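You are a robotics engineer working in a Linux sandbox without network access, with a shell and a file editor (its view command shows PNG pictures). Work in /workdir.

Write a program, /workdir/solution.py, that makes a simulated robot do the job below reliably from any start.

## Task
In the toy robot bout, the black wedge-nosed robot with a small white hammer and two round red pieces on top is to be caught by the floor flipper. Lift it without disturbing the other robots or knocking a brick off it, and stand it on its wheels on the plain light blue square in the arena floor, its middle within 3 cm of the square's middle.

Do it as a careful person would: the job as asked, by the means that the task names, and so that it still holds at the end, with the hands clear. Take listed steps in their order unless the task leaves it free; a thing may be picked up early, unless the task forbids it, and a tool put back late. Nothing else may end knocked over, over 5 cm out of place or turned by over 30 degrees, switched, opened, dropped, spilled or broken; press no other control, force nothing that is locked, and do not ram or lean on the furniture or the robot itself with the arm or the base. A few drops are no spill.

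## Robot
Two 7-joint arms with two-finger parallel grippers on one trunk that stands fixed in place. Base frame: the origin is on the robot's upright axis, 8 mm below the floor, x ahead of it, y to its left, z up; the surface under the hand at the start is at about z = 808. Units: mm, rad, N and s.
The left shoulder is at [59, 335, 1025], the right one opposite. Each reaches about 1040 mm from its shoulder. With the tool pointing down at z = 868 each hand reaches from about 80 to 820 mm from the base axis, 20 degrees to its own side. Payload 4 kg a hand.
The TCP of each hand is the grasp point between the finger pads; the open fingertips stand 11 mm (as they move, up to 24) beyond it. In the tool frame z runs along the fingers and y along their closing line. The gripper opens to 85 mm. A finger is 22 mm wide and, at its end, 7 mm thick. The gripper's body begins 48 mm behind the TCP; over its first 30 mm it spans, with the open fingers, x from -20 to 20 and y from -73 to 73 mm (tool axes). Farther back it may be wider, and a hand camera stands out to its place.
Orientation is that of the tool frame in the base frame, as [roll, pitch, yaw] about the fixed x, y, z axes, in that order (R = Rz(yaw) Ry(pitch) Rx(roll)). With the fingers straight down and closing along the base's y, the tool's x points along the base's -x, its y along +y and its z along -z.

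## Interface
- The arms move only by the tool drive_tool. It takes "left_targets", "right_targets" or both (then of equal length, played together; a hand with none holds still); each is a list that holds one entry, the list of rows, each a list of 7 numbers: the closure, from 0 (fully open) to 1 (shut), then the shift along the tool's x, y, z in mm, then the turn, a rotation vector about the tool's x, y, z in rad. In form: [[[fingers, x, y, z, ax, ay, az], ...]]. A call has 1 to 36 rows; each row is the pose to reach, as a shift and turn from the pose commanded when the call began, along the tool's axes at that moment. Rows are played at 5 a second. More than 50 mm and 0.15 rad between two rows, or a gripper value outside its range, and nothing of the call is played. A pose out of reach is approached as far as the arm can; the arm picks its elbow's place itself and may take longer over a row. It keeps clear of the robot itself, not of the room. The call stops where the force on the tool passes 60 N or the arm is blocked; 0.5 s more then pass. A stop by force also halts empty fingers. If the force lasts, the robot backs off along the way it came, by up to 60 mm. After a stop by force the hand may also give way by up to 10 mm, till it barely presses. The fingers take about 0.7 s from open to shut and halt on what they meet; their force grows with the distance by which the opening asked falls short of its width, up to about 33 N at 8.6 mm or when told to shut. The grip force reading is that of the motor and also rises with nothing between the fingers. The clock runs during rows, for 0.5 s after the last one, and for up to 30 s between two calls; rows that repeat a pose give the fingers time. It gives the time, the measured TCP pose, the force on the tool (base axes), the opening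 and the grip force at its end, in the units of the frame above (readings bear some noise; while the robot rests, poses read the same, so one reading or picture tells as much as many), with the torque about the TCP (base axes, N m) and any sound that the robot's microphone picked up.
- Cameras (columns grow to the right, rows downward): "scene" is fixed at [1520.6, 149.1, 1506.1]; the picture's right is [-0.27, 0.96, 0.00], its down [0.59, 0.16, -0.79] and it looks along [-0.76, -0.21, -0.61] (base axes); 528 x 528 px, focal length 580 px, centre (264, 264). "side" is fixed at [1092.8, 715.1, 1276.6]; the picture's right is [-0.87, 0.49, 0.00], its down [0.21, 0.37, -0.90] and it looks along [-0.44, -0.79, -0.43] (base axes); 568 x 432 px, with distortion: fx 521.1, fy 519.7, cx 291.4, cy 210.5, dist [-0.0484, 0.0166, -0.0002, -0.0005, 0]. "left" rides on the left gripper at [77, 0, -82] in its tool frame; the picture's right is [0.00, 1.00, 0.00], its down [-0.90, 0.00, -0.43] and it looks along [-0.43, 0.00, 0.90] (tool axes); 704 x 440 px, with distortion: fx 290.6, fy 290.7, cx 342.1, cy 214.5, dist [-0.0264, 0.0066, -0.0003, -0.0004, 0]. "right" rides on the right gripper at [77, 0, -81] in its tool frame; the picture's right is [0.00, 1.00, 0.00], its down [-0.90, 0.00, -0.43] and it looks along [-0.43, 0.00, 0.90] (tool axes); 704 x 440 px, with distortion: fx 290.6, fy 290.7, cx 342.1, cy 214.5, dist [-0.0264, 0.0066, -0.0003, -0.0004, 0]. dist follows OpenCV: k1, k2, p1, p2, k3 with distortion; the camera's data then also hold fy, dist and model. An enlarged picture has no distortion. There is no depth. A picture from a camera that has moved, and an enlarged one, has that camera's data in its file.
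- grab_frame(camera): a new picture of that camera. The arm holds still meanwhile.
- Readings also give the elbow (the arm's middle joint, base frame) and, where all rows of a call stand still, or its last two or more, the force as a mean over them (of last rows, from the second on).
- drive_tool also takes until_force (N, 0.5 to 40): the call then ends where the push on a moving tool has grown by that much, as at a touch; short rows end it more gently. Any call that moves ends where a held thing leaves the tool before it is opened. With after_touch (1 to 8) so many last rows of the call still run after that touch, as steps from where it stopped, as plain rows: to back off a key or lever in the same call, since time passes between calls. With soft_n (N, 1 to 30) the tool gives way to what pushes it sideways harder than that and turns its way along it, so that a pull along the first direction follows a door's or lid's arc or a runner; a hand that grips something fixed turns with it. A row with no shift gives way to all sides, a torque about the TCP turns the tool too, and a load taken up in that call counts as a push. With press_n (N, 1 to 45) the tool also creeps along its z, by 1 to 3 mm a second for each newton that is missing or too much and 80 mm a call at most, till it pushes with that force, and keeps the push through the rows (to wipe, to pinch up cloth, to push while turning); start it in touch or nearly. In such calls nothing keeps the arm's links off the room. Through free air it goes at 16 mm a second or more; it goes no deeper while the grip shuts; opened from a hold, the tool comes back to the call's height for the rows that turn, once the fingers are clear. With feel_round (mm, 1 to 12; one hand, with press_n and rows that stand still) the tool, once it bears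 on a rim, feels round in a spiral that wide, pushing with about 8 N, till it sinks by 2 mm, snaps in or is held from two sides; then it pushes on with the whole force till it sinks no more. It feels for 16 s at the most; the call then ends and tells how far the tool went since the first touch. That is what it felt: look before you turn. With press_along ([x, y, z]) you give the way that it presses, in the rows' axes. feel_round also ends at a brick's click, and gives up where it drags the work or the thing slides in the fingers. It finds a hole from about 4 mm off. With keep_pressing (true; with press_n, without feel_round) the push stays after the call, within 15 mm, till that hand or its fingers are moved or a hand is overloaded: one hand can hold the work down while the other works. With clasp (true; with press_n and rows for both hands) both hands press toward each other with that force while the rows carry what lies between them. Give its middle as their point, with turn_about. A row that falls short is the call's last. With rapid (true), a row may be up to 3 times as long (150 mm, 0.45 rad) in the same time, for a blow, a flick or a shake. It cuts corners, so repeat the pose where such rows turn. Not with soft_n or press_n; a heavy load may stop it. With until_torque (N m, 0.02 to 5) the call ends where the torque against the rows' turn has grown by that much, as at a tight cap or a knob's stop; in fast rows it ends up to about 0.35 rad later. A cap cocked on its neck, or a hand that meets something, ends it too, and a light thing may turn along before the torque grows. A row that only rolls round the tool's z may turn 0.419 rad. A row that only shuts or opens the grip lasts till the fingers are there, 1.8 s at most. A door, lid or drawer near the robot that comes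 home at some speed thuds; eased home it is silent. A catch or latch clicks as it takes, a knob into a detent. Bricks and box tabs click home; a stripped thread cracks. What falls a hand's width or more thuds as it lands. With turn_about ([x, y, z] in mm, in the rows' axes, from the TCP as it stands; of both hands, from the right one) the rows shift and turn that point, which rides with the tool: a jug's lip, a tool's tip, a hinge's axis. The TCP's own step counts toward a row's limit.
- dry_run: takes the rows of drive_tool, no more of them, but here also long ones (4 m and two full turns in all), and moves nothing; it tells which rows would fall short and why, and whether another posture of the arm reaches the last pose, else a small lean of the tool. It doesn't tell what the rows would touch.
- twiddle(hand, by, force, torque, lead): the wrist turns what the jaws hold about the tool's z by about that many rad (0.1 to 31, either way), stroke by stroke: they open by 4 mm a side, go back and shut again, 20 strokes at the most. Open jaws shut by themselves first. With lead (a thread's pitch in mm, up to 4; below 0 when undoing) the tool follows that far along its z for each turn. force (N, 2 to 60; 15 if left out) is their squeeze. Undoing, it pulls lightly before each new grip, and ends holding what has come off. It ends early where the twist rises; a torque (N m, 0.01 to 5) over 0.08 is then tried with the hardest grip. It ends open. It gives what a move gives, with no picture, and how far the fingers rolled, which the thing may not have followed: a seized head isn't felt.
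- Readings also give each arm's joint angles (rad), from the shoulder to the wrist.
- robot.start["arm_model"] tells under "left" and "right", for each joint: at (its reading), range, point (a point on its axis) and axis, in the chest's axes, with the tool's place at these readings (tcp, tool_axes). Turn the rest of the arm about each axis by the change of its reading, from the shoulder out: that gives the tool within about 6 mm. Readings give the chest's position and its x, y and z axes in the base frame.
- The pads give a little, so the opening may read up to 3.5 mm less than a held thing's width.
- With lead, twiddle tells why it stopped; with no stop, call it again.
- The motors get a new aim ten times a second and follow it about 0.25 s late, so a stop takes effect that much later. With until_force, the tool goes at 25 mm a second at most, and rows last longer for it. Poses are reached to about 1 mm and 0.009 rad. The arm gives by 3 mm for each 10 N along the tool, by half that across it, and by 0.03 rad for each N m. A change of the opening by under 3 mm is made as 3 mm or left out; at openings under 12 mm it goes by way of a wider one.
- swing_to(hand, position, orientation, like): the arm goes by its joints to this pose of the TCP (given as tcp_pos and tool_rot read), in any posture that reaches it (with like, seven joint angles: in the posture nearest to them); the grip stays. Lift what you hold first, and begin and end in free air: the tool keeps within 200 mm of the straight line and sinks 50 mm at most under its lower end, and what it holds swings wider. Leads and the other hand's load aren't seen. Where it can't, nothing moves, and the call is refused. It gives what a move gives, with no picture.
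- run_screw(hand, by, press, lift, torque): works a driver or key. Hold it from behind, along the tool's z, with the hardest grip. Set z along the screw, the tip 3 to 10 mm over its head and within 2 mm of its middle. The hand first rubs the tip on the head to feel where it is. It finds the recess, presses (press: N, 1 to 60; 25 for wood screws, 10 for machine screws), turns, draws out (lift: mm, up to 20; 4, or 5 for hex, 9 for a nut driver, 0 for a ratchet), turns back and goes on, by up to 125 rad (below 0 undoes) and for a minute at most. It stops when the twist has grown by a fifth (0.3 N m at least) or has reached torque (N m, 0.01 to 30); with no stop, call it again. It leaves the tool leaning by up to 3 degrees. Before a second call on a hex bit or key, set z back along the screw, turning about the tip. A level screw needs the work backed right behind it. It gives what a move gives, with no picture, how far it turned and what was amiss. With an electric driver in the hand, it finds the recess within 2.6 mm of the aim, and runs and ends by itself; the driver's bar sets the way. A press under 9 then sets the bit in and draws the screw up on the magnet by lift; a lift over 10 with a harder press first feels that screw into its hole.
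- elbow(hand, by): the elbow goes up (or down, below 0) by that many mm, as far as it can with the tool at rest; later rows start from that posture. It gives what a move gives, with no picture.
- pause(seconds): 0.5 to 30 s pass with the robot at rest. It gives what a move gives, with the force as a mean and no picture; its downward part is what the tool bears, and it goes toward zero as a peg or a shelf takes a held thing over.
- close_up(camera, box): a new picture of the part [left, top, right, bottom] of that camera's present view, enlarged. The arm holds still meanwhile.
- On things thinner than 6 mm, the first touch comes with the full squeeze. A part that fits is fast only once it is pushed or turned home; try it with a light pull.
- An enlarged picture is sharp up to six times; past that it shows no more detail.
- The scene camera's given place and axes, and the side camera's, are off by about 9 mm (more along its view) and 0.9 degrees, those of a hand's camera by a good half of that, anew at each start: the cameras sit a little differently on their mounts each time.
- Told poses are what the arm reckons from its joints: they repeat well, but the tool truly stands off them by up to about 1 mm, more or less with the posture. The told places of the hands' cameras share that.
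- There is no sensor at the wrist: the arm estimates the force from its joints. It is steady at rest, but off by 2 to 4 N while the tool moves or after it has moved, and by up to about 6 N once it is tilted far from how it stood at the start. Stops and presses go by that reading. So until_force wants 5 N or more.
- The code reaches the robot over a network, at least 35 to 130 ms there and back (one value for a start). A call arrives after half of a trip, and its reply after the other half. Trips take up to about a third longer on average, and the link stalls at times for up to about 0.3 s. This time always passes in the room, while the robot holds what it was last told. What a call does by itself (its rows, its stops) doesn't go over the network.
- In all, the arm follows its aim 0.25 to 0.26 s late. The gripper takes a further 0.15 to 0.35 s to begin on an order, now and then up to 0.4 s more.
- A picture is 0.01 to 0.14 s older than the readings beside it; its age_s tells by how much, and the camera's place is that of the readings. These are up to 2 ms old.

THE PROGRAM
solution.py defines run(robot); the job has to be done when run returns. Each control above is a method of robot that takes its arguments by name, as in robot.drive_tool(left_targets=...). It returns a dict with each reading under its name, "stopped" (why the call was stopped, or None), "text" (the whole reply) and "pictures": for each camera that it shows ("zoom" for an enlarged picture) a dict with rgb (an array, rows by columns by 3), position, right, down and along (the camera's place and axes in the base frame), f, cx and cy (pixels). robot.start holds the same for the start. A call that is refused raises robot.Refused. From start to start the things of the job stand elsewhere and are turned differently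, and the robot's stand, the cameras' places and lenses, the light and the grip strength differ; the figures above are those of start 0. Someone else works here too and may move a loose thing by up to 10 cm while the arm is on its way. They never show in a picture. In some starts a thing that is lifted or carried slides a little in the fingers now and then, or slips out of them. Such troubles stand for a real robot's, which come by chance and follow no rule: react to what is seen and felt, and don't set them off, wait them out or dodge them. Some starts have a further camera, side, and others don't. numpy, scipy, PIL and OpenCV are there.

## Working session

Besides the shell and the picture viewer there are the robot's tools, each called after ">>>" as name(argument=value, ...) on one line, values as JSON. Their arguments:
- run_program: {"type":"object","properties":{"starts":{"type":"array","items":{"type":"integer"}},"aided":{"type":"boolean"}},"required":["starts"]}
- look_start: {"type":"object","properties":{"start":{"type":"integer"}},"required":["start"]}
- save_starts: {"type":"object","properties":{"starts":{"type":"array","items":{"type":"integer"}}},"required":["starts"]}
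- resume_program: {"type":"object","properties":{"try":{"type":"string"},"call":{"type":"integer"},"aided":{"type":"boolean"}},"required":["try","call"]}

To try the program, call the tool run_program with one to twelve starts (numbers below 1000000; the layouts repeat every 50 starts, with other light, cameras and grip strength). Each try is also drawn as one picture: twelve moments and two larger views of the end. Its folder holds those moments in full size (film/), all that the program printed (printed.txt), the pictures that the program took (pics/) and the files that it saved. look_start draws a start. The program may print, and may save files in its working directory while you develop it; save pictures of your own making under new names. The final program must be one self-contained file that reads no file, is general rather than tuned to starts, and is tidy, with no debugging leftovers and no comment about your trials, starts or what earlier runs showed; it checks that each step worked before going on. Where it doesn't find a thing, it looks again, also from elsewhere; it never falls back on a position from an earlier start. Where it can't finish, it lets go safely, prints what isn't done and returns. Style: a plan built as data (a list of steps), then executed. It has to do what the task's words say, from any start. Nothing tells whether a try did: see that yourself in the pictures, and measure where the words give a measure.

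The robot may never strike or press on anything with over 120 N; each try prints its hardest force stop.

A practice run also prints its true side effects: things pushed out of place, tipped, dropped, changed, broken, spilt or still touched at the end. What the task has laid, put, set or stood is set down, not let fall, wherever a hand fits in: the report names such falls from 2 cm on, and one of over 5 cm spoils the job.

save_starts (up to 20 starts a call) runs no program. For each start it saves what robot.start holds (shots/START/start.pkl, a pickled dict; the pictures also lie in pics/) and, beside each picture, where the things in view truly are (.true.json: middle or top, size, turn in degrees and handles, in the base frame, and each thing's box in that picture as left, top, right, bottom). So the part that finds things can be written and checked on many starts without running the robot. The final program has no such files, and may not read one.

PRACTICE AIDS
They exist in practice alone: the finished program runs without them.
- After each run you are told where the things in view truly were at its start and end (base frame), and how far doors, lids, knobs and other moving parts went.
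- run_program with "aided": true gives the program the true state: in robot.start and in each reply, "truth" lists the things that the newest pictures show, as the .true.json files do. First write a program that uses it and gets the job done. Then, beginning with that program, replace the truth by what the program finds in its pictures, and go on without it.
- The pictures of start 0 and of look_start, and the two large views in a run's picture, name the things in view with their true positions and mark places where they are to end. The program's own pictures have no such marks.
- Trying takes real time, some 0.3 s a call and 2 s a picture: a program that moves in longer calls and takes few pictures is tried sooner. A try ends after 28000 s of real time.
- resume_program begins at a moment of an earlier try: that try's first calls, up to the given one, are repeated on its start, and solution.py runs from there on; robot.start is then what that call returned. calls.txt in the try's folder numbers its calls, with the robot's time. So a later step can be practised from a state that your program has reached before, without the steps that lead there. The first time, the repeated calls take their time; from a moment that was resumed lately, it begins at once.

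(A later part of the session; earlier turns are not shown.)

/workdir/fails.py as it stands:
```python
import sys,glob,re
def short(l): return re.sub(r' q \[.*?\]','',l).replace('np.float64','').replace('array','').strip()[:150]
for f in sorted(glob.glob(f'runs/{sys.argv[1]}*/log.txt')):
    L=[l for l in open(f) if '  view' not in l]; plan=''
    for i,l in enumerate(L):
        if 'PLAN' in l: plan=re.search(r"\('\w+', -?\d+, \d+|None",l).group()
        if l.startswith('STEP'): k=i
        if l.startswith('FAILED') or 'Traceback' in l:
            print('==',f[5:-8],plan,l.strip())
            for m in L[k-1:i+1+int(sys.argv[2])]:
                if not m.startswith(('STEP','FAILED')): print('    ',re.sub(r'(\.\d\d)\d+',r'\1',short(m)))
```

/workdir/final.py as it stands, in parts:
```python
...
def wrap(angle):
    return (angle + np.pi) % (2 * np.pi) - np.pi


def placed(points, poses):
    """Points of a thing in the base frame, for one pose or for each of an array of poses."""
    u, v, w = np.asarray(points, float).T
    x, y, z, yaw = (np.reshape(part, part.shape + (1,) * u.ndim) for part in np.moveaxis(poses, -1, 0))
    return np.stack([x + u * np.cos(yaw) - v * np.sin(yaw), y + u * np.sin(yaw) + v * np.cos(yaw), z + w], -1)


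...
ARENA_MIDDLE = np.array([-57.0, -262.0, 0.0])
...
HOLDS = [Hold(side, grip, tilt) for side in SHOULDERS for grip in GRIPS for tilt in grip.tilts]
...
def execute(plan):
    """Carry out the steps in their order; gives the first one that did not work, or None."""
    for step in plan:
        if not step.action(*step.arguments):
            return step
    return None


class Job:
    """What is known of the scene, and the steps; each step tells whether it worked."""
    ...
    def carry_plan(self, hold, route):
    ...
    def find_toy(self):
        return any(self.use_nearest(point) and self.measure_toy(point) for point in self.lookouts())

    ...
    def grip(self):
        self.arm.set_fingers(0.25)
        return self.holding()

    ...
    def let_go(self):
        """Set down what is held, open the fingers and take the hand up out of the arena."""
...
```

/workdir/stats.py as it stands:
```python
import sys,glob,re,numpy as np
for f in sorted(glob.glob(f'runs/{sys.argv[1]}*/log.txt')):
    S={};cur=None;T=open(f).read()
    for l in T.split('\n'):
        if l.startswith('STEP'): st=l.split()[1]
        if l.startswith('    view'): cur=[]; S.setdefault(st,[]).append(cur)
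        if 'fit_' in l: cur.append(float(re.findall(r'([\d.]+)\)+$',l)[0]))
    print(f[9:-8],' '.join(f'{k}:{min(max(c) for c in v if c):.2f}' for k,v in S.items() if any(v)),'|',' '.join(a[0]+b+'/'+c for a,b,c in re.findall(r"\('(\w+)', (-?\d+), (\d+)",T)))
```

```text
truly, at the start (base frame, mm): black wedge toy robot middle [864.0, -149.0, 823.0], turned -85.0 degrees; blue floor flipper square top [897.0, 380.0, 801.0], turned -86.0 degrees; trophy cup middle [597.0, -707.0, 854.0], turned -96.0 degrees; yellow armour brick middle [569.0, 189.0, 843.0], turned -16.0 degrees; grey flywheel middle [611.0, 177.0, 845.0], turned to 0.0 degrees (shut 0.0, open 360.0); red spinner toy robot rear wheels middle [572.0, 188.0, 813.0], turned to 0.0 degrees (shut 0.0, open 360.0); blue armour brick middle [579.0, -383.0, 843.0], turned 14.0 degrees; red spinner toy robot middle [602.0, 179.0, 822.0], turned -16.0 degrees; red spinner toy robot front wheels middle [615.0, 176.0, 813.0], turned to 0.0 degrees (shut 0.0, open 360.0); white flipper toy robot rear wheels middle [583.0, -382.0, 813.0], turned to -0.0 degrees (shut 0.0, open 360.0); thin black rod middle [598.0, 308.0, 803.0], turned -86.0 degrees; white flipper toy robot middle [619.0, -373.0, 820.0], turned 14.0 degrees; red score dial middle [624.0, -832.0, 818.0], turned to 0.0 degrees (shut 0.0, open 200.0); blue armour brick middle [579.0, -9.0, 843.0], turned 29.0 degrees; grey scoop of the white robot middle [635.0, -368.0, 826.0], turned to -0.0 degrees (shut 0.0, open 70.0); white flipper toy robot front wheels middle [625.0, -371.0, 813.0], turned to -0.0 degrees (shut 0.0, open 360.0)
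truly, at the end (base frame, mm): black wedge toy robot middle [900.0, 381.0, 823.0], turned 5.0 degrees; blue floor flipper square top [897.0, 380.0, 801.0], turned -86.0 degrees; blue armour brick middle [579.0, -383.0, 843.0], turned 14.0 degrees; white flipper toy robot rear wheels middle [583.0, -382.0, 813.0], turned to -0.0 degrees (shut 0.0, open 360.0); white flipper toy robot middle [619.0, -373.0, 820.0], turned 14.0 degrees; grey scoop of the white robot middle [635.0, -368.0, 826.0], turned to -0.0 degrees (shut 0.0, open 70.0); trophy cup middle [597.0, -707.0, 854.0], turned -96.0 degrees; white flipper toy robot front wheels middle [625.0, -371.0, 813.0], turned to -0.0 degrees (shut 0.0, open 360.0); thin black rod middle [598.0, 308.0, 803.0], turned -86.0 degrees; sponge middle [755.0, -334.0, 817.0]; bell plunger middle [880.0, -536.0, 862.0], slid to -0.0 (shut 0.0, open 6.0); yellow armour brick middle [569.0, 189.0, 843.0], turned -16.0 degrees; dial middle [861.0, -407.0, 849.0], turned to 0.0 degrees (shut 0.0, open 355.0); red score dial middle [624.0, -832.0, 818.0], turned to 0.0 degrees (shut 0.0, open 200.0); grey flywheel middle [611.0, 177.0, 845.0], turned to 0.0 degrees (shut 0.0, open 360.0); bout bell middle [880.0, -536.0, 827.0], turned -86.0 degrees
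truly, parts that move: grey flywheel turns from 0 (shut) to 360 (open) degrees: 0 at the start, 0 to 0 on the way, 0 at the end; red spinner toy robot rear wheels turns from 0 (shut) to 360 (open) degrees: 0 at the start, 0 to 0 on the way, 0 at the end; red spinner toy robot front wheels turns from 0 (shut) to 360 (open) degrees: 0 at the start, 0 to 0 on the way, 0 at the end; white flipper toy robot rear wheels turns from 0 (shut) to 360 (open) degrees: -0 at the start, -0 to -0 on the way, -0 at the end; red score dial turns from 0 (shut) to 200 (open) degrees: 0 at the start, 0 to 0 on the way, 0 at the end; grey scoop of the white robot turns from 0 (shut) to 70 (open) degrees: -0 at the start, -0 to -0 on the way, -0 at the end; white flipper toy robot front wheels turns from 0 (shut) to 360 (open) degrees: -0 at the start, -0 to -0 on the way, -0 at the end; blue score dial turns from 0 (shut) to 200 (open) degrees: 0 at the start, 0 to 0 on the way, 0 at the end
Could not carry the toy: letting go and looking again.
The wedge robot stands 4 mm from the square's middle.

start 11: the program ran to its end; ended at 278 s after 199 calls; force stops 0; side effects: none; picture: runs/013_start11/film.png
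truly, at the start (base frame, mm): black wedge toy robot middle [860.0, -143.0, 820.0], turned -92.0 degrees; blue floor flipper square top [922.0, 324.0, 798.0], turned -93.0 degrees; yellow armour brick middle [573.0, 174.0, 840.0], turned -23.0 degrees; grey flywheel middle [614.0, 157.0, 842.0], turned to 0.0 degrees (shut 0.0, open 360.0); red spinner toy robot rear wheels middle [577.0, 173.0, 810.0], turned to 0.0 degrees (shut 0.0, open 360.0); red spinner toy robot middle [605.0, 161.0, 820.0], turned -23.0 degrees; thin black rod middle [617.0, 289.0, 800.0], turned -93.0 degrees; red spinner toy robot front wheels middle [617.0, 156.0, 810.0], turned to 0.0 degrees (shut 0.0, open 360.0); blue armour brick middle [559.0, -23.0, 840.0], turned 22.0 degrees; green flipper toy robot rear wheels middle [563.0, -22.0, 810.0], turned to -0.0 degrees (shut 0.0, open 360.0); blue armour brick middle [514.0, -394.0, 840.0], turned 7.0 degrees; green flipper toy robot middle [597.0, -8.0, 817.0], turned 22.0 degrees; grey scoop of the green robot middle [613.0, -1.0, 823.0], turned to -0.0 degrees (shut 0.0, open 70.0); green flipper toy robot front wheels middle [604.0, -5.0, 810.0], turned to -0.0 degrees (shut 0.0, open 360.0); white flipper toy robot rear wheels middle [518.0, -393.0, 810.0], turned to -0.0 degrees (shut 0.0, open 360.0); white flipper toy robot middle [554.0, -389.0, 817.0], turned 7.0 degrees
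truly, at the end (base frame, mm): black wedge toy robot middle [923.0, 324.0, 820.0], turned 13.0 degrees; blue floor flipper square top [922.0, 324.0, 798.0], turned -93.0 degrees; blue armour brick middle [514.0, -394.0, 840.0], turned 7.0 degrees; grey scoop of the white robot middle [571.0, -387.0, 823.0], turned to -0.0 degrees (shut 0.0, open 70.0); white flipper toy robot middle [554.0, -389.0, 817.0], turned 7.0 degrees; white flipper toy robot rear wheels middle [518.0, -393.0, 810.0], turned to -0.0 degrees (shut 0.0, open 360.0); white flipper toy robot front wheels middle [561.0, -388.0, 810.0], turned to -0.0 degrees (shut 0.0, open 360.0); trophy cup middle [492.0, -718.0, 851.0], turned -103.0 degrees; sponge middle [695.0, -368.0, 815.0]; dial middle [791.0, -452.0, 846.0], turned to 0.0 degrees (shut 0.0, open 355.0); bout bell middle [794.0, -583.0, 824.0], turned -93.0 degrees; kitchen timer middle [791.0, -452.0, 816.0], turned -83.0 degrees; thin black rod middle [617.0, 289.0, 800.0], turned -93.0 degrees; red score dial middle [504.0, -846.0, 815.0], turned to 0.0 degrees (shut 0.0, open 200.0); yellow armour brick middle [573.0, 174.0, 840.0], turned -23.0 degrees; marker pen middle [734.0, -795.0, 807.0], turned -11.0 degrees
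truly, parts that move: grey flywheel turns from 0 (shut) to 360 (open) degrees: 0 at the start, 0 to 0 on the way, 0 at the end; red spinner toy robot rear wheels turns from 0 (shut) to 360 (open) degrees: 0 at the start, 0 to 0 on the way, 0 at the end; red spinner toy robot front wheels turns from 0 (shut) to 360 (open) degrees: 0 at the start, 0 to 0 on the way, 0 at the end; green flipper toy robot rear wheels turns from 0 (shut) to 360 (open) degrees: -0 at the start, -0 to -0 on the way, -0 at the end; grey scoop of the green robot turns from 0 (shut) to 70 (open) degrees: -0 at the start, -0 to -0 on the way, -0 at the end; green flipper toy robot front wheels turns from 0 (shut) to 360 (open) degrees: -0 at the start, -0 to -0 on the way, -0 at the end; white flipper toy robot rear wheels turns from 0 (shut) to 360 (open) degrees: -0 at the start, -0 to -0 on the way, -0 at the end; grey scoop of the white robot turns from 0 (shut) to 70 (open) degrees: -0 at the start, -0 to -0 on the way, -0 at the end
Could not carry the toy: letting go and looking again.
Could not carry the toy: letting go and looking again.
Could not lift the toy: letting go and looking again.
The wedge robot stands 2 mm from the square's middle.

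start 12: the program ran to its end; ended at 162 s after 106 calls; force stops 0; side effects: none; picture: runs/013_start12/film.png
truly, at the start (base frame, mm): black wedge toy robot middle [930.0, -283.0, 827.0], turned -93.0 degrees; blue floor flipper square top [966.0, 240.0, 805.0], turned -94.0 degrees; trophy cup middle [521.0, -796.0, 857.0], turned -104.0 degrees; blue armour brick middle [547.0, -472.0, 846.0], turned 6.0 degrees; yellow armour brick middle [615.0, 95.0, 846.0], turned -24.0 degrees; white flipper toy robot rear wheels middle [551.0, -471.0, 816.0], turned to -0.0 degrees (shut 0.0, open 360.0); white flipper toy robot middle [588.0, -467.0, 824.0], turned 6.0 degrees; grey flywheel middle [656.0, 78.0, 849.0], turned to 0.0 degrees (shut 0.0, open 360.0); red spinner toy robot rear wheels middle [619.0, 94.0, 816.0], turned to 0.0 degrees (shut 0.0, open 360.0); grey scoop of the white robot middle [605.0, -465.0, 829.0], turned to -0.0 degrees (shut 0.0, open 70.0); red spinner toy robot middle [647.0, 81.0, 826.0], turned -24.0 degrees; red score dial middle [530.0, -924.0, 822.0], turned to 0.0 degrees (shut 0.0, open 200.0); red spinner toy robot front wheels middle [659.0, 76.0, 816.0], turned to 0.0 degrees (shut 0.0, open 360.0); thin black rod middle [661.0, 210.0, 807.0], turned -94.0 degrees; blue armour brick middle [599.0, -102.0, 846.0], turned 21.0 degrees; green flipper toy robot rear wheels middle [602.0, -100.0, 816.0], turned to -0.0 degrees (shut 0.0, open 360.0)
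truly, at the end (base frame, mm): black wedge toy robot middle [967.0, 240.0, 827.0], turned -3.0 degrees; blue floor flipper square top [966.0, 240.0, 805.0], turned -94.0 degrees; blue armour brick middle [547.0, -472.0, 846.0], turned 6.0 degrees; grey scoop of the white robot middle [605.0, -465.0, 829.0], turned to -0.0 degrees (shut 0.0, open 70.0); white flipper toy robot middle [588.0, -467.0, 824.0], turned 6.0 degrees; sponge middle [729.0, -448.0, 821.0]; dial middle [823.0, -534.0, 852.0], turned to 0.0 degrees (shut 0.0, open 355.0); trophy cup middle [521.0, -796.0, 857.0], turned -104.0 degrees; kitchen timer middle [823.0, -534.0, 822.0], turned -84.0 degrees; bell plunger middle [825.0, -665.0, 865.0], slid to -0.0 (shut 0.0, open 6.0); bout bell middle [825.0, -665.0, 831.0], turned -94.0 degrees; thin black rod middle [661.0, 210.0, 807.0], turned -94.0 degrees
truly, parts that move: white flipper toy robot rear wheels turns from 0 (shut) to 360 (open) degrees: -0 at the start, -0 to -0 on the way, -0 at the end; grey flywheel turns from 0 (shut) to 360 (open) degrees: 0 at the start, 0 to 0 on the way, 0 at the end; red spinner toy robot rear wheels turns from 0 (shut) to 360 (open) degrees: 0 at the start, 0 to 0 on the way, 0 at the end; grey scoop of the white robot turns from 0 (shut) to 70 (open) degrees: -0 at the start, -0 to -0 on the way, -0 at the end; red score dial turns from 0 (shut) to 200 (open) degrees: 0 at the start, 0 to 0 on the way, 0 at the end; red spinner toy robot front wheels turns from 0 (shut) to 360 (open) degrees: 0 at the start, 0 to 0 on the way, 0 at the end; green flipper toy robot rear wheels turns from 0 (shut) to 360 (open) degrees: -0 at the start, -0 to -0 on the way, -0 at the end; blue score dial turns from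 0 (shut) to 200 (open) degrees: 0 at the start, 0 to 0 on the way, 0 at the end
The wedge robot stands 1 mm from the square's middle.

start 14: the program ran to its end; ended at 236 s after 152 calls; force stops 0; side effects: none; picture: runs/013_start14/film.png
truly, at the start (base frame, mm): black wedge toy robot middle [936.0, -114.0, 829.0], turned -86.0 degrees; blue floor flipper square top [902.0, 424.0, 807.0], turned -87.0 degrees; trophy cup middle [583.0, -657.0, 859.0], turned -97.0 degrees; red score dial middle [608.0, -783.0, 824.0], turned to 0.0 degrees (shut 0.0, open 200.0); yellow armour brick middle [570.0, 239.0, 849.0], turned -17.0 degrees; blue armour brick middle [571.0, -333.0, 849.0], turned 13.0 degrees; grey flywheel middle [612.0, 226.0, 851.0], turned to 0.0 degrees (shut 0.0, open 360.0); white flipper toy robot rear wheels middle [575.0, -332.0, 818.0], turned to -0.0 degrees (shut 0.0, open 360.0); red spinner toy robot rear wheels middle [574.0, 237.0, 818.0], turned to 0.0 degrees (shut 0.0, open 360.0); white flipper toy robot middle [611.0, -323.0, 826.0], turned 13.0 degrees; red spinner toy robot middle [604.0, 228.0, 828.0], turned -17.0 degrees; grey scoop of the white robot middle [627.0, -320.0, 831.0], turned to -0.0 degrees (shut 0.0, open 70.0); white flipper toy robot front wheels middle [617.0, -322.0, 818.0], turned to -0.0 degrees (shut 0.0, open 360.0); blue score dial middle [613.0, -874.0, 824.0], turned to 0.0 degrees (shut 0.0, open 200.0); red spinner toy robot front wheels middle [616.0, 225.0, 818.0], turned to 0.0 degrees (shut 0.0, open 360.0); blue armour brick middle [577.0, 41.0, 849.0], turned 28.0 degrees
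truly, at the end (base frame, mm): black wedge toy robot middle [901.0, 425.0, 829.0], turned 4.0 degrees; blue floor flipper square top [902.0, 424.0, 807.0], turned -87.0 degrees; trophy cup middle [583.0, -657.0, 859.0], turned -97.0 degrees; blue armour brick middle [571.0, -333.0, 849.0], turned 13.0 degrees; thin black rod middle [602.0, 358.0, 809.0], turned -87.0 degrees; white flipper toy robot rear wheels middle [575.0, -332.0, 818.0], turned to -0.0 degrees (shut 0.0, open 360.0); white flipper toy robot middle [611.0, -323.0, 826.0], turned 13.0 degrees; grey scoop of the white robot middle [627.0, -320.0, 831.0], turned to -0.0 degrees (shut 0.0, open 70.0); white flipper toy robot front wheels middle [617.0, -322.0, 818.0], turned to -0.0 degrees (shut 0.0, open 360.0); yellow armour brick middle [570.0, 239.0, 849.0], turned -17.0 degrees; red score dial middle [608.0, -783.0, 824.0], turned to 0.0 degrees (shut 0.0, open 200.0); grey flywheel middle [612.0, 226.0, 851.0], turned to 0.0 degrees (shut 0.0, open 360.0); red spinner toy robot rear wheels middle [574.0, 237.0, 818.0], turned to 0.0 degrees (shut 0.0, open 360.0); red spinner toy robot middle [604.0, 228.0, 828.0], turned -17.0 degrees; bell plunger middle [870.0, -491.0, 868.0], slid to -0.0 (shut 0.0, open 6.0); red spinner toy robot front wheels middle [616.0, 225.0, 818.0], turned to 0.0 degrees (shut 0.0, open 360.0)
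truly, parts that move: red score dial turns from 0 (shut) to 200 (open) degrees: 0 at the start, 0 to 0 on the way, 0 at the end; grey flywheel turns from 0 (shut) to 360 (open) degrees: 0 at the start, 0 to 0 on the way, 0 at the end; white flipper toy robot rear wheels turns from 0 (shut) to 360 (open) degrees: -0 at the start, -0 to -0 on the way, -0 at the end; red spinner toy robot rear wheels turns from 0 (shut) to 360 (open) degrees: 0 at the start, 0 to 0 on the way, 0 at the end; grey scoop of the white robot turns from 0 (shut) to 70 (open) degrees: -0 at the start, -0 to -0 on the way, -0 at the end; white flipper toy robot front wheels turns from 0 (shut) to 360 (open) degrees: -0 at the start, -0 to -0 on the way, -0 at the end; blue score dial turns from 0 (shut) to 200 (open) degrees: 0 at the start, 0 to 0 on the way, 0 at the end; red spinner toy robot front wheels turns from 0 (shut) to 360 (open) degrees: 0 at the start, 0 to 0 on the way, 0 at the end
Could not lift the toy: letting go and looking again.
Could not lift the toy: letting go and looking again.
The wedge robot stands 1 mm from the square's middle.

start 17: the program ran to its end; ended at 165 s after 109 calls; force stops 0; side effects: none; picture: runs/013_start17/film.png
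truly, at the start (base frame, mm): black wedge toy robot middle [959.0, -253.0, 816.0], turned -86.0 degrees; blue floor flipper square top [944.0, 276.0, 794.0], turned -87.0 degrees; yellow armour brick middle [612.0, 90.0, 835.0], turned -17.0 degrees; thin black rod middle [644.0, 209.0, 796.0], turned -87.0 degrees; grey flywheel middle [655.0, 77.0, 838.0], turned to 0.0 degrees (shut 0.0, open 360.0); red spinner toy robot rear wheels middle [616.0, 89.0, 805.0], turned to 0.0 degrees (shut 0.0, open 360.0); red spinner toy robot middle [646.0, 80.0, 815.0], turned -17.0 degrees; red spinner toy robot front wheels middle [658.0, 76.0, 805.0], turned to 0.0 degrees (shut 0.0, open 360.0); blue armour brick middle [613.0, -481.0, 835.0], turned 13.0 degrees; blue armour brick middle [620.0, -108.0, 835.0], turned 28.0 degrees; grey scoop of the green robot middle [671.0, -80.0, 818.0], turned to -0.0 degrees (shut 0.0, open 70.0); green flipper toy robot middle [656.0, -88.0, 813.0], turned 28.0 degrees; green flipper toy robot front wheels middle [662.0, -85.0, 805.0], turned to -0.0 degrees (shut 0.0, open 360.0); green flipper toy robot rear wheels middle [623.0, -106.0, 805.0], turned to -0.0 degrees (shut 0.0, open 360.0); white flipper toy robot rear wheels middle [617.0, -480.0, 805.0], turned to -0.0 degrees (shut 0.0, open 360.0); white flipper toy robot middle [653.0, -472.0, 813.0], turned 13.0 degrees
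truly, at the end (base frame, mm): black wedge toy robot middle [943.0, 276.0, 816.0], turned 4.0 degrees; blue floor flipper square top [944.0, 276.0, 794.0], turned -87.0 degrees; blue armour brick middle [613.0, -481.0, 835.0], turned 13.0 degrees; white flipper toy robot middle [653.0, -472.0, 813.0], turned 13.0 degrees; grey scoop of the white robot middle [669.0, -468.0, 818.0], turned to -0.0 degrees (shut 0.0, open 70.0); sponge middle [790.0, -436.0, 810.0]; trophy cup middle [626.0, -806.0, 846.0], turned -97.0 degrees; dial middle [895.0, -510.0, 842.0], turned to 0.0 degrees (shut 0.0, open 355.0); thin black rod middle [644.0, 209.0, 796.0], turned -87.0 degrees
truly, parts that move: grey flywheel turns from 0 (shut) to 360 (open) degrees: 0 at the start, 0 to 0 on the way, 0 at the end; red spinner toy robot rear wheels turns from 0 (shut) to 360 (open) degrees: 0 at the start, 0 to 0 on the way, 0 at the end; red spinner toy robot front wheels turns from 0 (shut) to 360 (open) degrees: 0 at the start, 0 to 0 on the way, 0 at the end; grey scoop of the green robot turns from 0 (shut) to 70 (open) degrees: -0 at the start, -0 to -0 on the way, -0 at the end; green flipper toy robot front wheels turns from 0 (shut) to 360 (open) degrees: -0 at the start, -0 to -0 on the way, -0 at the end; green flipper toy robot rear wheels turns from 0 (shut) to 360 (open) degrees: -0 at the start, -0 to -0 on the way, -0 at the end; white flipper toy robot rear wheels turns from 0 (shut) to 360 (open) degrees: -0 at the start, -0 to -0 on the way, -0 at the end; grey scoop of the white robot turns from 0 (shut) to 70 (open) degrees: -0 at the start, -0 to -0 on the way, -0 at the end
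The wedge robot stands 0 mm from the square's middle.

start 18: the program ran to its end; ended at 166 s after 106 calls; force stops 0; side effects: none; picture: runs/013_start18/film.png
truly, at the start (base frame, mm): black wedge toy robot middle [912.0, -91.0, 818.0], turned -87.0 degrees; blue floor flipper square top [918.0, 409.0, 796.0], turned -88.0 degrees; trophy cup middle [585.0, -668.0, 849.0], turned -98.0 degrees; yellow armour brick middle [584.0, 228.0, 838.0], turned -18.0 degrees; grey flywheel middle [626.0, 214.0, 840.0], turned to 0.0 degrees (shut 0.0, open 360.0); red spinner toy robot rear wheels middle [588.0, 226.0, 808.0], turned to 0.0 degrees (shut 0.0, open 360.0); red spinner toy robot middle [617.0, 217.0, 818.0], turned -18.0 degrees; blue armour brick middle [577.0, -344.0, 838.0], turned 12.0 degrees; red score dial middle [608.0, -795.0, 813.0], turned to 0.0 degrees (shut 0.0, open 200.0); red spinner toy robot front wheels middle [630.0, 213.0, 808.0], turned to 0.0 degrees (shut 0.0, open 360.0); blue armour brick middle [588.0, 30.0, 838.0], turned 27.0 degrees; white flipper toy robot rear wheels middle [580.0, -343.0, 808.0], turned to -0.0 degrees (shut 0.0, open 360.0); thin black rod middle [617.0, 346.0, 798.0], turned -88.0 degrees; white flipper toy robot middle [617.0, -335.0, 815.0], turned 12.0 degrees; green flipper toy robot rear wheels middle [592.0, 31.0, 808.0], turned to -0.0 degrees (shut 0.0, open 360.0); green flipper toy robot middle [625.0, 49.0, 815.0], turned 27.0 degrees
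truly, at the end (base frame, mm): black wedge toy robot middle [918.0, 408.0, 818.0], turned 18.0 degrees; blue floor flipper square top [918.0, 409.0, 796.0], turned -88.0 degrees; trophy cup middle [585.0, -668.0, 849.0], turned -98.0 degrees; blue armour brick middle [577.0, -344.0, 838.0], turned 12.0 degrees; white flipper toy robot rear wheels middle [580.0, -343.0, 808.0], turned to -0.0 degrees (shut 0.0, open 360.0); white flipper toy robot middle [617.0, -335.0, 815.0], turned 12.0 degrees; grey scoop of the white robot middle [633.0, -331.0, 821.0], turned to -0.0 degrees (shut 0.0, open 70.0); thin black rod middle [617.0, 346.0, 798.0], turned -88.0 degrees; white flipper toy robot front wheels middle [623.0, -333.0, 808.0], turned to -0.0 degrees (shut 0.0, open 360.0); yellow armour brick middle [584.0, 228.0, 838.0], turned -18.0 degrees; red score dial middle [608.0, -795.0, 813.0], turned to 0.0 degrees (shut 0.0, open 200.0); grey flywheel middle [626.0, 214.0, 840.0], turned to 0.0 degrees (shut 0.0, open 360.0); red spinner toy robot rear wheels middle [588.0, 226.0, 808.0], turned to 0.0 degrees (shut 0.0, open 360.0); sponge middle [754.0, -301.0, 813.0]; red spinner toy robot middle [617.0, 217.0, 818.0], turned -18.0 degrees; dial middle [858.0, -377.0, 844.0], turned to 0.0 degrees (shut 0.0, open 355.0)
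truly, parts that move: grey flywheel turns from 0 (shut) to 360 (open) degrees: 0 at the start, 0 to 0 on the way, 0 at the end; red spinner toy robot rear wheels turns from 0 (shut) to 360 (open) degrees: 0 at the start, 0 to 0 on the way, 0 at the end; red score dial turns from 0 (shut) to 200 (open) degrees: 0 at the start, 0 to 0 on the way, 0 at the end; red spinner toy robot front wheels turns from 0 (shut) to 360 (open) degrees: 0 at the start, 0 to 0 on the way, 0 at the end; white flipper toy robot rear wheels turns from 0 (shut) to 360 (open) degrees: -0 at the start, -0 to -0 on the way, -0 at the end; green flipper toy robot rear wheels turns from 0 (shut) to 360 (open) degrees: -0 at the start, -0 to -0 on the way, -0 at the end; grey scoop of the white robot turns from 0 (shut) to 70 (open) degrees: -0 at the start, -0 to -0 on the way, -0 at the end; white flipper toy robot front wheels turns from 0 (shut) to 360 (open) degrees: -0 at the start, -0 to -0 on the way, -0 at the end
The wedge robot stands 1 mm from the square's middle.
```

```bash
cd /workdir && cp final.py v013.py; python stats.py 013; python fails.py 013 0; grep -h PLAN runs/013_start5[2-7]/log.txt | cut -c1-150
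```

```text
start10 find:0.90 calibrate:0.96 measure:0.90 look:0.92 line:0.81 lower:0.78 lift:0.80 carry:0.78 see:0.87 set:0.80 let:0.78 | r90/30 l0/40 l0/30
start11 find:0.95 calibrate:0.96 measure:0.91 look:0.93 line:0.82 lower:0.84 lift:0.84 see:0.87 carry:0.80 set:0.85 let:0.85 | r90/30 r90/30 l0/45 r90/30 l0/35
start12 find:0.90 calibrate:0.96 measure:0.91 look:0.90 line:0.79 lower:0.75 lift:0.72 carry:0.76 see:0.95 | r90/35 l0/40
start14 find:0.84 calibrate:0.95 measure:0.91 look:0.88 line:0.75 lower:0.64 see:0.85 lift:0.62 carry:0.79 let:0.87 | r90/45 r90/45 l0/40 l0/40
start17 find:0.90 calibrate:0.96 measure:0.91 look:0.94 line:0.83 lower:0.82 lift:0.88 carry:0.79 see:0.92 | r90/40 l0/40
start18 find:0.86 calibrate:1.00 measure:0.90 look:0.89 line:0.64 lower:0.77 lift:0.79 carry:0.87 see:0.92 | r90/45 l0/40
start52 find:0.89 calibrate:0.96 measure:0.91 look:0.91 line:0.84 lower:0.79 lift:0.77 carry:0.77 see:0.96 | r90/30 l0/45
start53 find:0.93 calibrate:0.98 measure:0.89 look:0.92 line:0.84 lower:0.82 lift:0.85 carry:0.79 see:0.90 | r90/48 l0/40
start54 find:0.89 calibrate:0.99 measure:0.91 look:0.93 line:0.87 lower:0.83 lift:0.90 carry:0.81 see:0.93 | r90/40 l0/35
start55 find:0.93 calibrate:0.96 measure:0.90 look:0.88 line:0.82 lower:0.78 lift:0.85 carry:0.84 see:0.92 | r90/45 l0/40
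start56 find:0.87 calibrate:0.96 measure:0.91 look:0.88 line:0.81 lower:0.70 lift:0.72 carry:0.75 see:0.96 | r90/30 r90/30 l0/40
start57 find:0.87 calibrate:0.96 measure:0.89 look:0.92 line:0.82 lower:0.74 lift:0.75 carry:0.77 see:0.91 | r90/30 l0/40 l0/40 l0/30
== 013_start10 ('left', 0, 40 FAILED carry the toy
     fit_pose 0.0 (([873.54, 127.27, 837.73,  -0.22]), (0.85))
     #93 dr left t 143.9 tcp [875.7, 225.3, 860.0] F [0.7, -3.4, 2.1] w 64.5 0.0 STOP stopped in row 12 (left hand): the held thing left the tool; the comm
== 013_start11 ('right', 90, 30 FAILED carry the toy
     fit_pose 0.0 (([ 858.3 , -143.16,  809.73,   -1.59]), (0.85))
     #51 dr right t 78.1 tcp [859.6, -119.1, 853.3] F [0.2, -2.1, 2.5] w 64.0 0.1 STOP stopped in row 7 (right hand): the held thing left the tool; the com
== 013_start11 ('right', 90, 30 FAILED carry the toy
     fit_pose 0.0 (([849.97, -96.27, 812.78,  -1.11]), (0.82))
     #82 dr right t 112.4 tcp [847.9, -73.6, 854.6] F [0.4, -1.5, 1.6] w 64.0 0.0 STOP stopped in row 6 (right hand): the held thing left the tool; the com
== 013_start11 ('left', 0, 45 FAILED lift the toy
     #104 dr left t 146.0 tcp [837.3, -67.1, 817.7] F [0.7, -0.4, 1.1] w 76.0 40.6
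     #106 dr left t 149.9 tcp [837.2, -68.1, 855.3] F [0.0, -0.5, -0.7] w 64.4 0.1 STOP stopped in row 11 (left hand): the held thing left the tool; the co
== 013_start14 ('right', 90, 45 FAILED lift the toy
     #43 dr right t 77.3 tcp [948.0, -104.4, 847.0] F [1.3, 0.4, 2.7] w 78.9 44.4
     #45 dr right t 80.0 tcp [948.1, -105.5, 860.2] F [0.5, -0.2, -1.1] w 64.4 0.1 STOP stopped in row 5 (right hand): the held thing left the tool; the co
== 013_start14 ('left', 0, 40 FAILED lift the toy
     #95 dr left t 154.5 tcp [867.9, -44.0, 827.4] F [-2.2, -0.5, 1.1] w 75.9 45.4
     #97 dr left t 158.5 tcp [867.8, -43.9, 864.8] F [-1.6, 0.1, -1.3] w 73.9 39.5
     fit_pose 0.1 (([872.71, -47.96, 837.96,  -0.79]), (0.15))
     fit_pose 0.0 (([871.37, -48.08, 824.54,  -0.79]), (0.88))
== 013_start56 ('right', 90, 30 FAILED carry the toy
     fit_pose 0.0 (([ 867.06, -226.54,  804.34,   -1.07]), (0.74))
     #51 dr right t 86.4 tcp [836.3, -168.8, 846.9] F [0.1, 0.7, 0.5] w 64.4 0.1 STOP stopped in row 8 (right hand): the held thing left the tool; the comm
== 013_start57 ('left', 0, 40 FAILED carry the toy
     fit_pose 0.0 (([ 821.25, -121.79,  827.06,   -1.05]), (0.80))
     #87 dr left t 129.8 tcp [824.9, -69.2, 849.0] F [-0.3, -0.1, -0.6] w 64.3 0.0 STOP stopped in row 7 (left hand): the held thing left the tool; the com
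== 013_start57 ('left', 0, 40 FAILED carry the toy
     fit_pose 0.0 (([919.37,  50.16, 827.08,  -0.54]), (0.79))
     #121 dr left t 174.2 tcp [905.7, 163.6, 849.1] F [-0.9, 0.0, -0.5] w 64.3 0.1 STOP stopped in row 15 (left hand): the held thing left the tool; the co
  PLAN 0.4 [ 850.5  -310.17  795.22   -1.64] ('right', 90, 30, [array([ 826.11, -259.58,  795.22,   -1.08]), array([ 801.72, -208.98,  795.22,   -0.52
  PLAN 0.3 [ 801.15 -209.3   795.21   -0.52] ('left', 0, 45, [array([ 822.06, -205.62,  795.21,   -0.52]), array([984.26, 219.57, 795.21,  -0.08])])
  PLAN 0.4 [ 974.52 -189.79  807.09   -1.43] ('right', 90, 48, [array([ 920.93, -144.54,  807.09,   -0.98]), array([867.34, -99.28, 807.09,  -0.52])])
  PLAN 0.3 [864.38 -97.31 808.2   -0.52] ('left', 0, 40, [array([887.44,  81.71, 808.2 ,  -0.07]), array([910.5 , 260.73, 808.2 ,   0.38])])
  PLAN 0.4 [863.01 -39.85 807.01  -1.49] ('right', 90, 40, [array([858.42, -34.35, 807.01,  -1.14]), array([853.82, -28.85, 807.01,  -0.79])])
  PLAN 0.3 [853.64 -29.53 807.78  -0.78] ('left', 0, 35, [array([882.36, 209.07, 807.78,  -0.23]), array([911.07, 447.68, 807.78,   0.32])])
  PLAN 0.3 [ 980.7  -271.42  799.06   -1.44] ('right', 90, 45, [array([ 917.54, -189.23,  799.06,   -1.11]), array([ 854.38, -107.05,  799.06,   -0.79
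  PLAN 0.3 [ 854.09 -107.46  800.42   -0.78] ('left', 0, 40, [array([895.52,  44.52, 800.42,  -0.33]), array([936.94, 196.49, 800.42,   0.12])])
  PLAN 0.3 [ 903.73 -281.36  791.56   -1.61] ('right', 90, 30, [array([ 867.2 , -226.21,  791.56,   -1.07]), array([ 830.66, -171.07,  791.56,   -0.52
  PLAN 0.3 [ 844.65 -196.37  792.12   -0.87] ('right', 90, 30, [array([ 837.66, -183.72,  792.12,   -0.69]), array([ 830.66, -171.07,  792.12,   -0.52
  PLAN 0.3 [ 831.41 -172.24  791.61   -0.53] ('left', 0, 40, [array([901.23,  30.66, 791.61,  -0.29]), array([971.04, 233.56, 791.61,  -0.06])])
  PLAN 0.3 [ 820.03 -131.4   791.33   -1.55] ('right', 90, 30, [array([ 819.66, -125.95,  791.33,   -1.3 ]), array([ 819.28, -120.51,  791.33,   -1.05
  PLAN 0.3 [ 821.5  -121.96  791.62   -1.05] ('left', 0, 40, [array([861.89, 130.11, 791.62,  -0.52]), array([902.29, 382.17, 791.62,   0.01])])
  PLAN 0.7 [821.46 -70.51 791.35  -1.09] ('left', 0, 40, [array([917.93,  50.28, 791.35,  -0.54]), array([902.29, 382.17, 791.35,   0.01])])
  PLAN 0.3 [912.63 163.74 791.46  -0.3 ] ('left', 0, 30, [array([907.46, 272.96, 791.46,  -0.02]), array([902.29, 382.17, 791.46,   0.27])])
```

View /workdir/runs/013_start11/film.png

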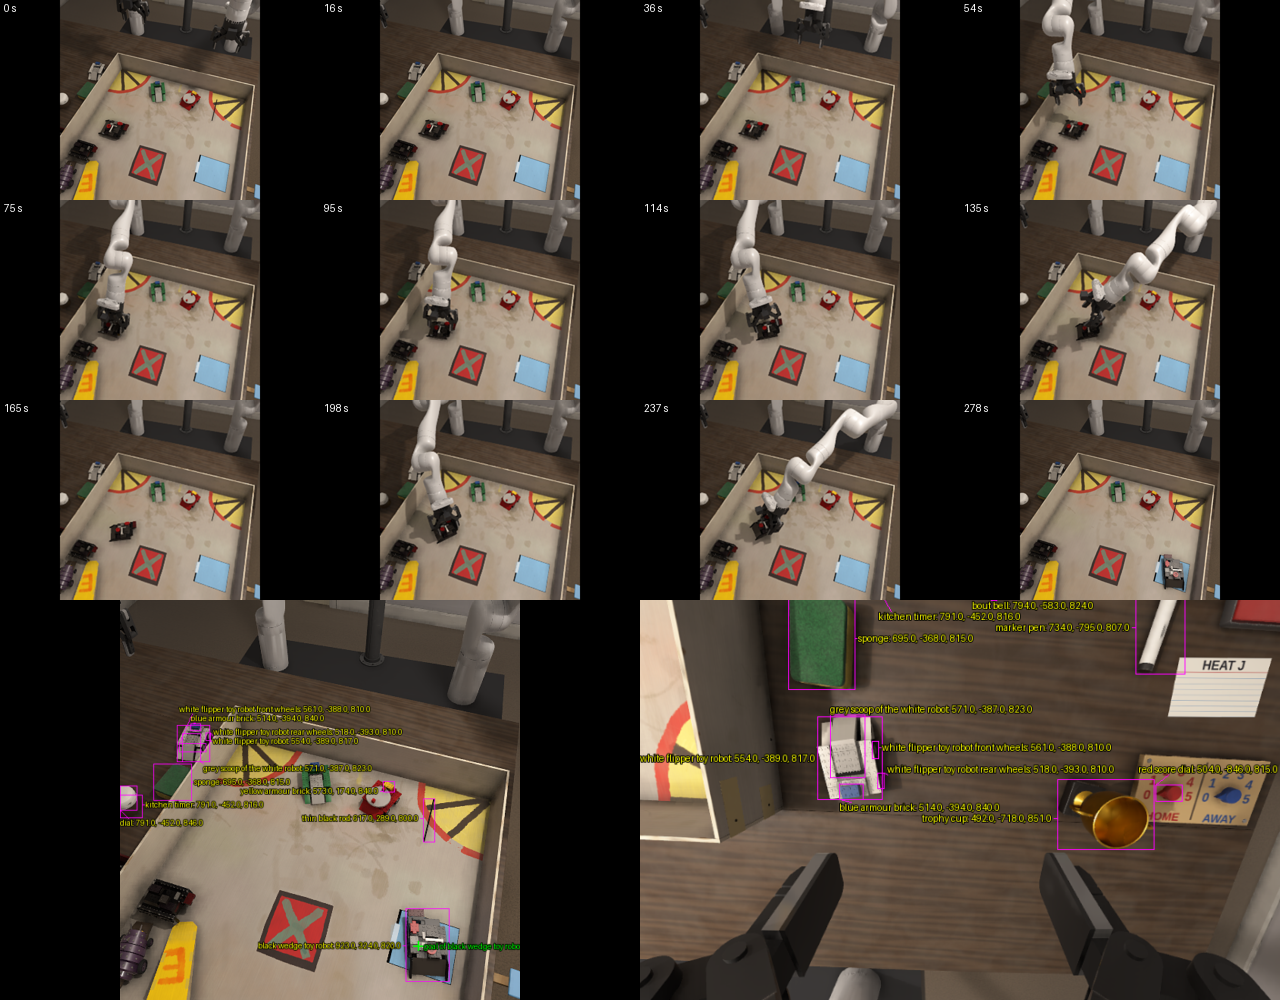

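```bash
cd /workdir && cat > tour.py <<'E'

_bring = Job.bring_toy
def _tour(self):
    def H(side, heading, tilt): return next(h for h in HOLDS if (h.side, h.grip.heading, h.tilt) == (side, heading, tilt))
    spot = placed(ARENA_MIDDLE + (-20, -60, 0), self.square)
    for hold, yaw in ((H('right', 90, 30), 0), (H('right', 0, 30), 70), (H('left', -90, 30), 110), (H('right', -90, 40), 160), (H('left', 180, 30), 200), (H('right', 180, 40), 240), (H('left', 90, 35), 225)):
        end = np.r_[spot[:2], self.toy[2], wrap(np.radians(yaw))]
        for k in range(3):
            f = execute(self.carry_plan(hold, [end]))
            print(hold.side, hold.grip.heading, hold.tilt, f and f.what, self.let_go(), self.find_toy(), self.toy)
            if not f: break
    return _bring(self)
Job.bring_toy = _tour
E
cat final.py devtail.py tour.py > solution.py; python t_plan.py 1 0.5 | tr -s ' ' | cut -c1-1500
```

```text
Counter({(('r', 90), ('l', 0)): 99, (('l', 90), ('l', 0)): 10, (('l', 0),): 6, (None,): 5})
```

>>> run_program(starts=[68])

```text
start 68: the program ran to its end; ended at 681 s after 435 calls; force stops 0; side effects: none; picture: runs/014_start68/film.png
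truly, at the start (base frame, mm): black wedge toy robot middle [912.0, -91.0, 820.0], turned -87.0 degrees; blue floor flipper square top [918.0, 409.0, 798.0], turned -88.0 degrees; yellow armour brick middle [584.0, 228.0, 840.0], turned -18.0 degrees; grey flywheel middle [626.0, 214.0, 843.0], turned to 0.0 degrees (shut 0.0, open 360.0); red spinner toy robot rear wheels middle [588.0, 226.0, 810.0], turned to 0.0 degrees (shut 0.0, open 360.0); red spinner toy robot middle [617.0, 217.0, 820.0], turned -18.0 degrees; red spinner toy robot front wheels middle [630.0, 213.0, 810.0], turned to 0.0 degrees (shut 0.0, open 360.0); thin black rod middle [617.0, 346.0, 800.0], turned -88.0 degrees; blue armour brick middle [588.0, 30.0, 840.0], turned 27.0 degrees; green flipper toy robot rear wheels middle [592.0, 31.0, 810.0], turned to -0.0 degrees (shut 0.0, open 360.0); blue armour brick middle [577.0, -344.0, 840.0], turned 12.0 degrees; green flipper toy robot middle [625.0, 49.0, 818.0], turned 27.0 degrees; grey scoop of the green robot middle [640.0, 56.0, 823.0], turned to -0.0 degrees (shut 0.0, open 70.0); green flipper toy robot front wheels middle [631.0, 52.0, 810.0], turned to -0.0 degrees (shut 0.0, open 360.0); white flipper toy robot rear wheels middle [580.0, -343.0, 810.0], turned to -0.0 degrees (shut 0.0, open 360.0); white flipper toy robot middle [617.0, -335.0, 818.0], turned 12.0 degrees
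truly, at the end (base frame, mm): black wedge toy robot middle [920.0, 409.0, 820.0], turned 17.0 degrees; blue floor flipper square top [918.0, 409.0, 798.0], turned -88.0 degrees; trophy cup middle [585.0, -668.0, 851.0], turned -98.0 degrees; blue armour brick middle [577.0, -344.0, 840.0], turned 12.0 degrees; white flipper toy robot rear wheels middle [580.0, -343.0, 810.0], turned to -0.0 degrees (shut 0.0, open 360.0); white flipper toy robot middle [617.0, -335.0, 818.0], turned 12.0 degrees; grey scoop of the white robot middle [633.0, -331.0, 823.0], turned to -0.0 degrees (shut 0.0, open 70.0); thin black rod middle [617.0, 346.0, 800.0], turned -88.0 degrees; white flipper toy robot front wheels middle [623.0, -333.0, 810.0], turned to -0.0 degrees (shut 0.0, open 360.0); yellow armour brick middle [584.0, 228.0, 840.0], turned -18.0 degrees; red score dial middle [608.0, -795.0, 815.0], turned to 0.0 degrees (shut 0.0, open 200.0); grey flywheel middle [626.0, 214.0, 843.0], turned to 0.0 degrees (shut 0.0, open 360.0); red spinner toy robot rear wheels middle [588.0, 226.0, 810.0], turned to 0.0 degrees (shut 0.0, open 360.0); sponge middle [754.0, -301.0, 815.0]; red spinner toy robot middle [617.0, 217.0, 820.0], turned -18.0 degrees; red spinner toy robot front wheels middle [630.0, 213.0, 810.0], turned to 0.0 degrees (shut 0.0, open 360.0)
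truly, parts that move: grey flywheel turns from 0 (shut) to 360 (open) degrees: 0 at the start, 0 to 0 on the way, 0 at the end; red spinner toy robot rear wheels turns from 0 (shut) to 360 (open) degrees: 0 at the start, 0 to 0 on the way, 0 at the end; red spinner toy robot front wheels turns from 0 (shut) to 360 (open) degrees: 0 at the start, 0 to 0 on the way, 0 at the end; green flipper toy robot rear wheels turns from 0 (shut) to 360 (open) degrees: -0 at the start, -0 to -0 on the way, -0 at the end; grey scoop of the green robot turns from 0 (shut) to 70 (open) degrees: -0 at the start, -0 to -0 on the way, -0 at the end; green flipper toy robot front wheels turns from 0 (shut) to 360 (open) degrees: -0 at the start, -0 to -0 on the way, -0 at the end; white flipper toy robot rear wheels turns from 0 (shut) to 360 (open) degrees: -0 at the start, -0 to -0 on the way, -0 at the end; grey scoop of the white robot turns from 0 (shut) to 70 (open) degrees: -0 at the start, -0 to -0 on the way, -0 at the end
right 90 30 line the fingers up over the toy True True [912.03 -92.14 798.68  -1.51]
right 90 30 line the fingers up over the toy True True [912.09 -92.08 798.68  -1.51]
right 90 30 line the fingers up over the toy True True [912.1  -91.73 798.62  -1.51]
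right 0 30 line the fingers up over the toy True True [912.13 -92.07 798.59  -1.51]
right 0 30 line the fingers up over the toy True True [912.26 -92.05 798.63  -1.51]
right 0 30 line the fingers up over the toy True True [912.3  -92.1  798.54  -1.51]
left -90 30 line the fingers up over the toy True True [912.42 -91.78 797.73  -1.51]
left -90 30 line the fingers up over the toy True True [912.32 -91.94 797.79  -1.51]
left -90 30 line the fingers up over the toy True True [912.44 -92.04 797.83  -1.51]
right -90 40 line the fingers up over the toy True True [912.12 -92.26 798.68  -1.51]
right -90 40 line the fingers up over the toy True True [912.16 -91.86 798.63  -1.51]
right -90 40 line the fingers up over the toy True True [912.06 -92.02 798.5   -1.51]
left 180 30 line the fingers up over the toy True True [912.41 -91.84 797.66  -1.51]
left 180 30 line the fingers up over the toy True True [912.31 -91.77 797.63  -1.51]
left 180 30 line the fingers up over the toy True True [912.49 -91.91 797.79  -1.51]
right 180 40 line the fingers up over the toy True True [912.03 -92.04 798.78  -1.51]
right 180 40 line the fingers up over the toy True True [912.15 -92.1  798.69  -1.51]
right 180 40 line the fingers up over the toy True True [912.11 -92.18 798.37  -1.51]
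left 90 35 line the fingers up over the toy True True [912.41 -91.69 797.6   -1.51]
left 90 35 line the fingers up over the toy True True [912.42 -91.72 797.57  -1.51]
left 90 35 line the fingers up over the toy True True [912.39 -91.79 797.75  -1.51]
Could not lift the toy: letting go and looking again.
Could not lift the toy: letting go and looking again.
Could not carry the toy: letting go and looking again.
The wedge robot stands 3 mm from the square's middle.
```

```bash
cd /workdir && python fails.py 014 0 | head -5; sed -i "s/H('right', 90, 30), 0/H('right', 90, 45), 0/" tour.py && cat final.py devtail.py tour.py > solution.py && tail -12 solution.py
```

```text
== 014_start68  FAILED line the fingers up over the toy
     fit_pose 0.0 (([912.16, -91.97, 798.62,  -1.51]), (0.92))
     #36 dr right t 58.5 tcp [866.5, -102.1, 963.5] F [-1.0, 0.6, -1.2] w 85.3 0.1
     #37 dr right t 61.5 tcp [892.6, -92.9, 916.5] F [0.4, 0.4, 0.0] w 85.3 0.0
== 014_start68  FAILED line the fingers up over the toy
_bring = Job.bring_toy
def _tour(self):
    def H(side, heading, tilt): return next(h for h in HOLDS if (h.side, h.grip.heading, h.tilt) == (side, heading, tilt))
    spot = placed(ARENA_MIDDLE + (-20, -60, 0), self.square)
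    for hold, yaw in ((H('right', 90, 45), 0), (H('right', 0, 30), 70), (H('left', -90, 30), 110), (H('right', -90, 40), 160), (H('left', 180, 30), 200), (H('right', 180, 40), 240), (H('left', 90, 35), 225)):
        end = np.r_[spot[:2], self.toy[2], wrap(np.radians(yaw))]
        for k in range(3):
            f = execute(self.carry_plan(hold, [end]))
            print(hold.side, hold.grip.heading, hold.tilt, f and f.what, self.let_go(), self.find_toy(), self.toy)
            if not f: break
    return _bring(self)
Job.bring_toy = _tour
```

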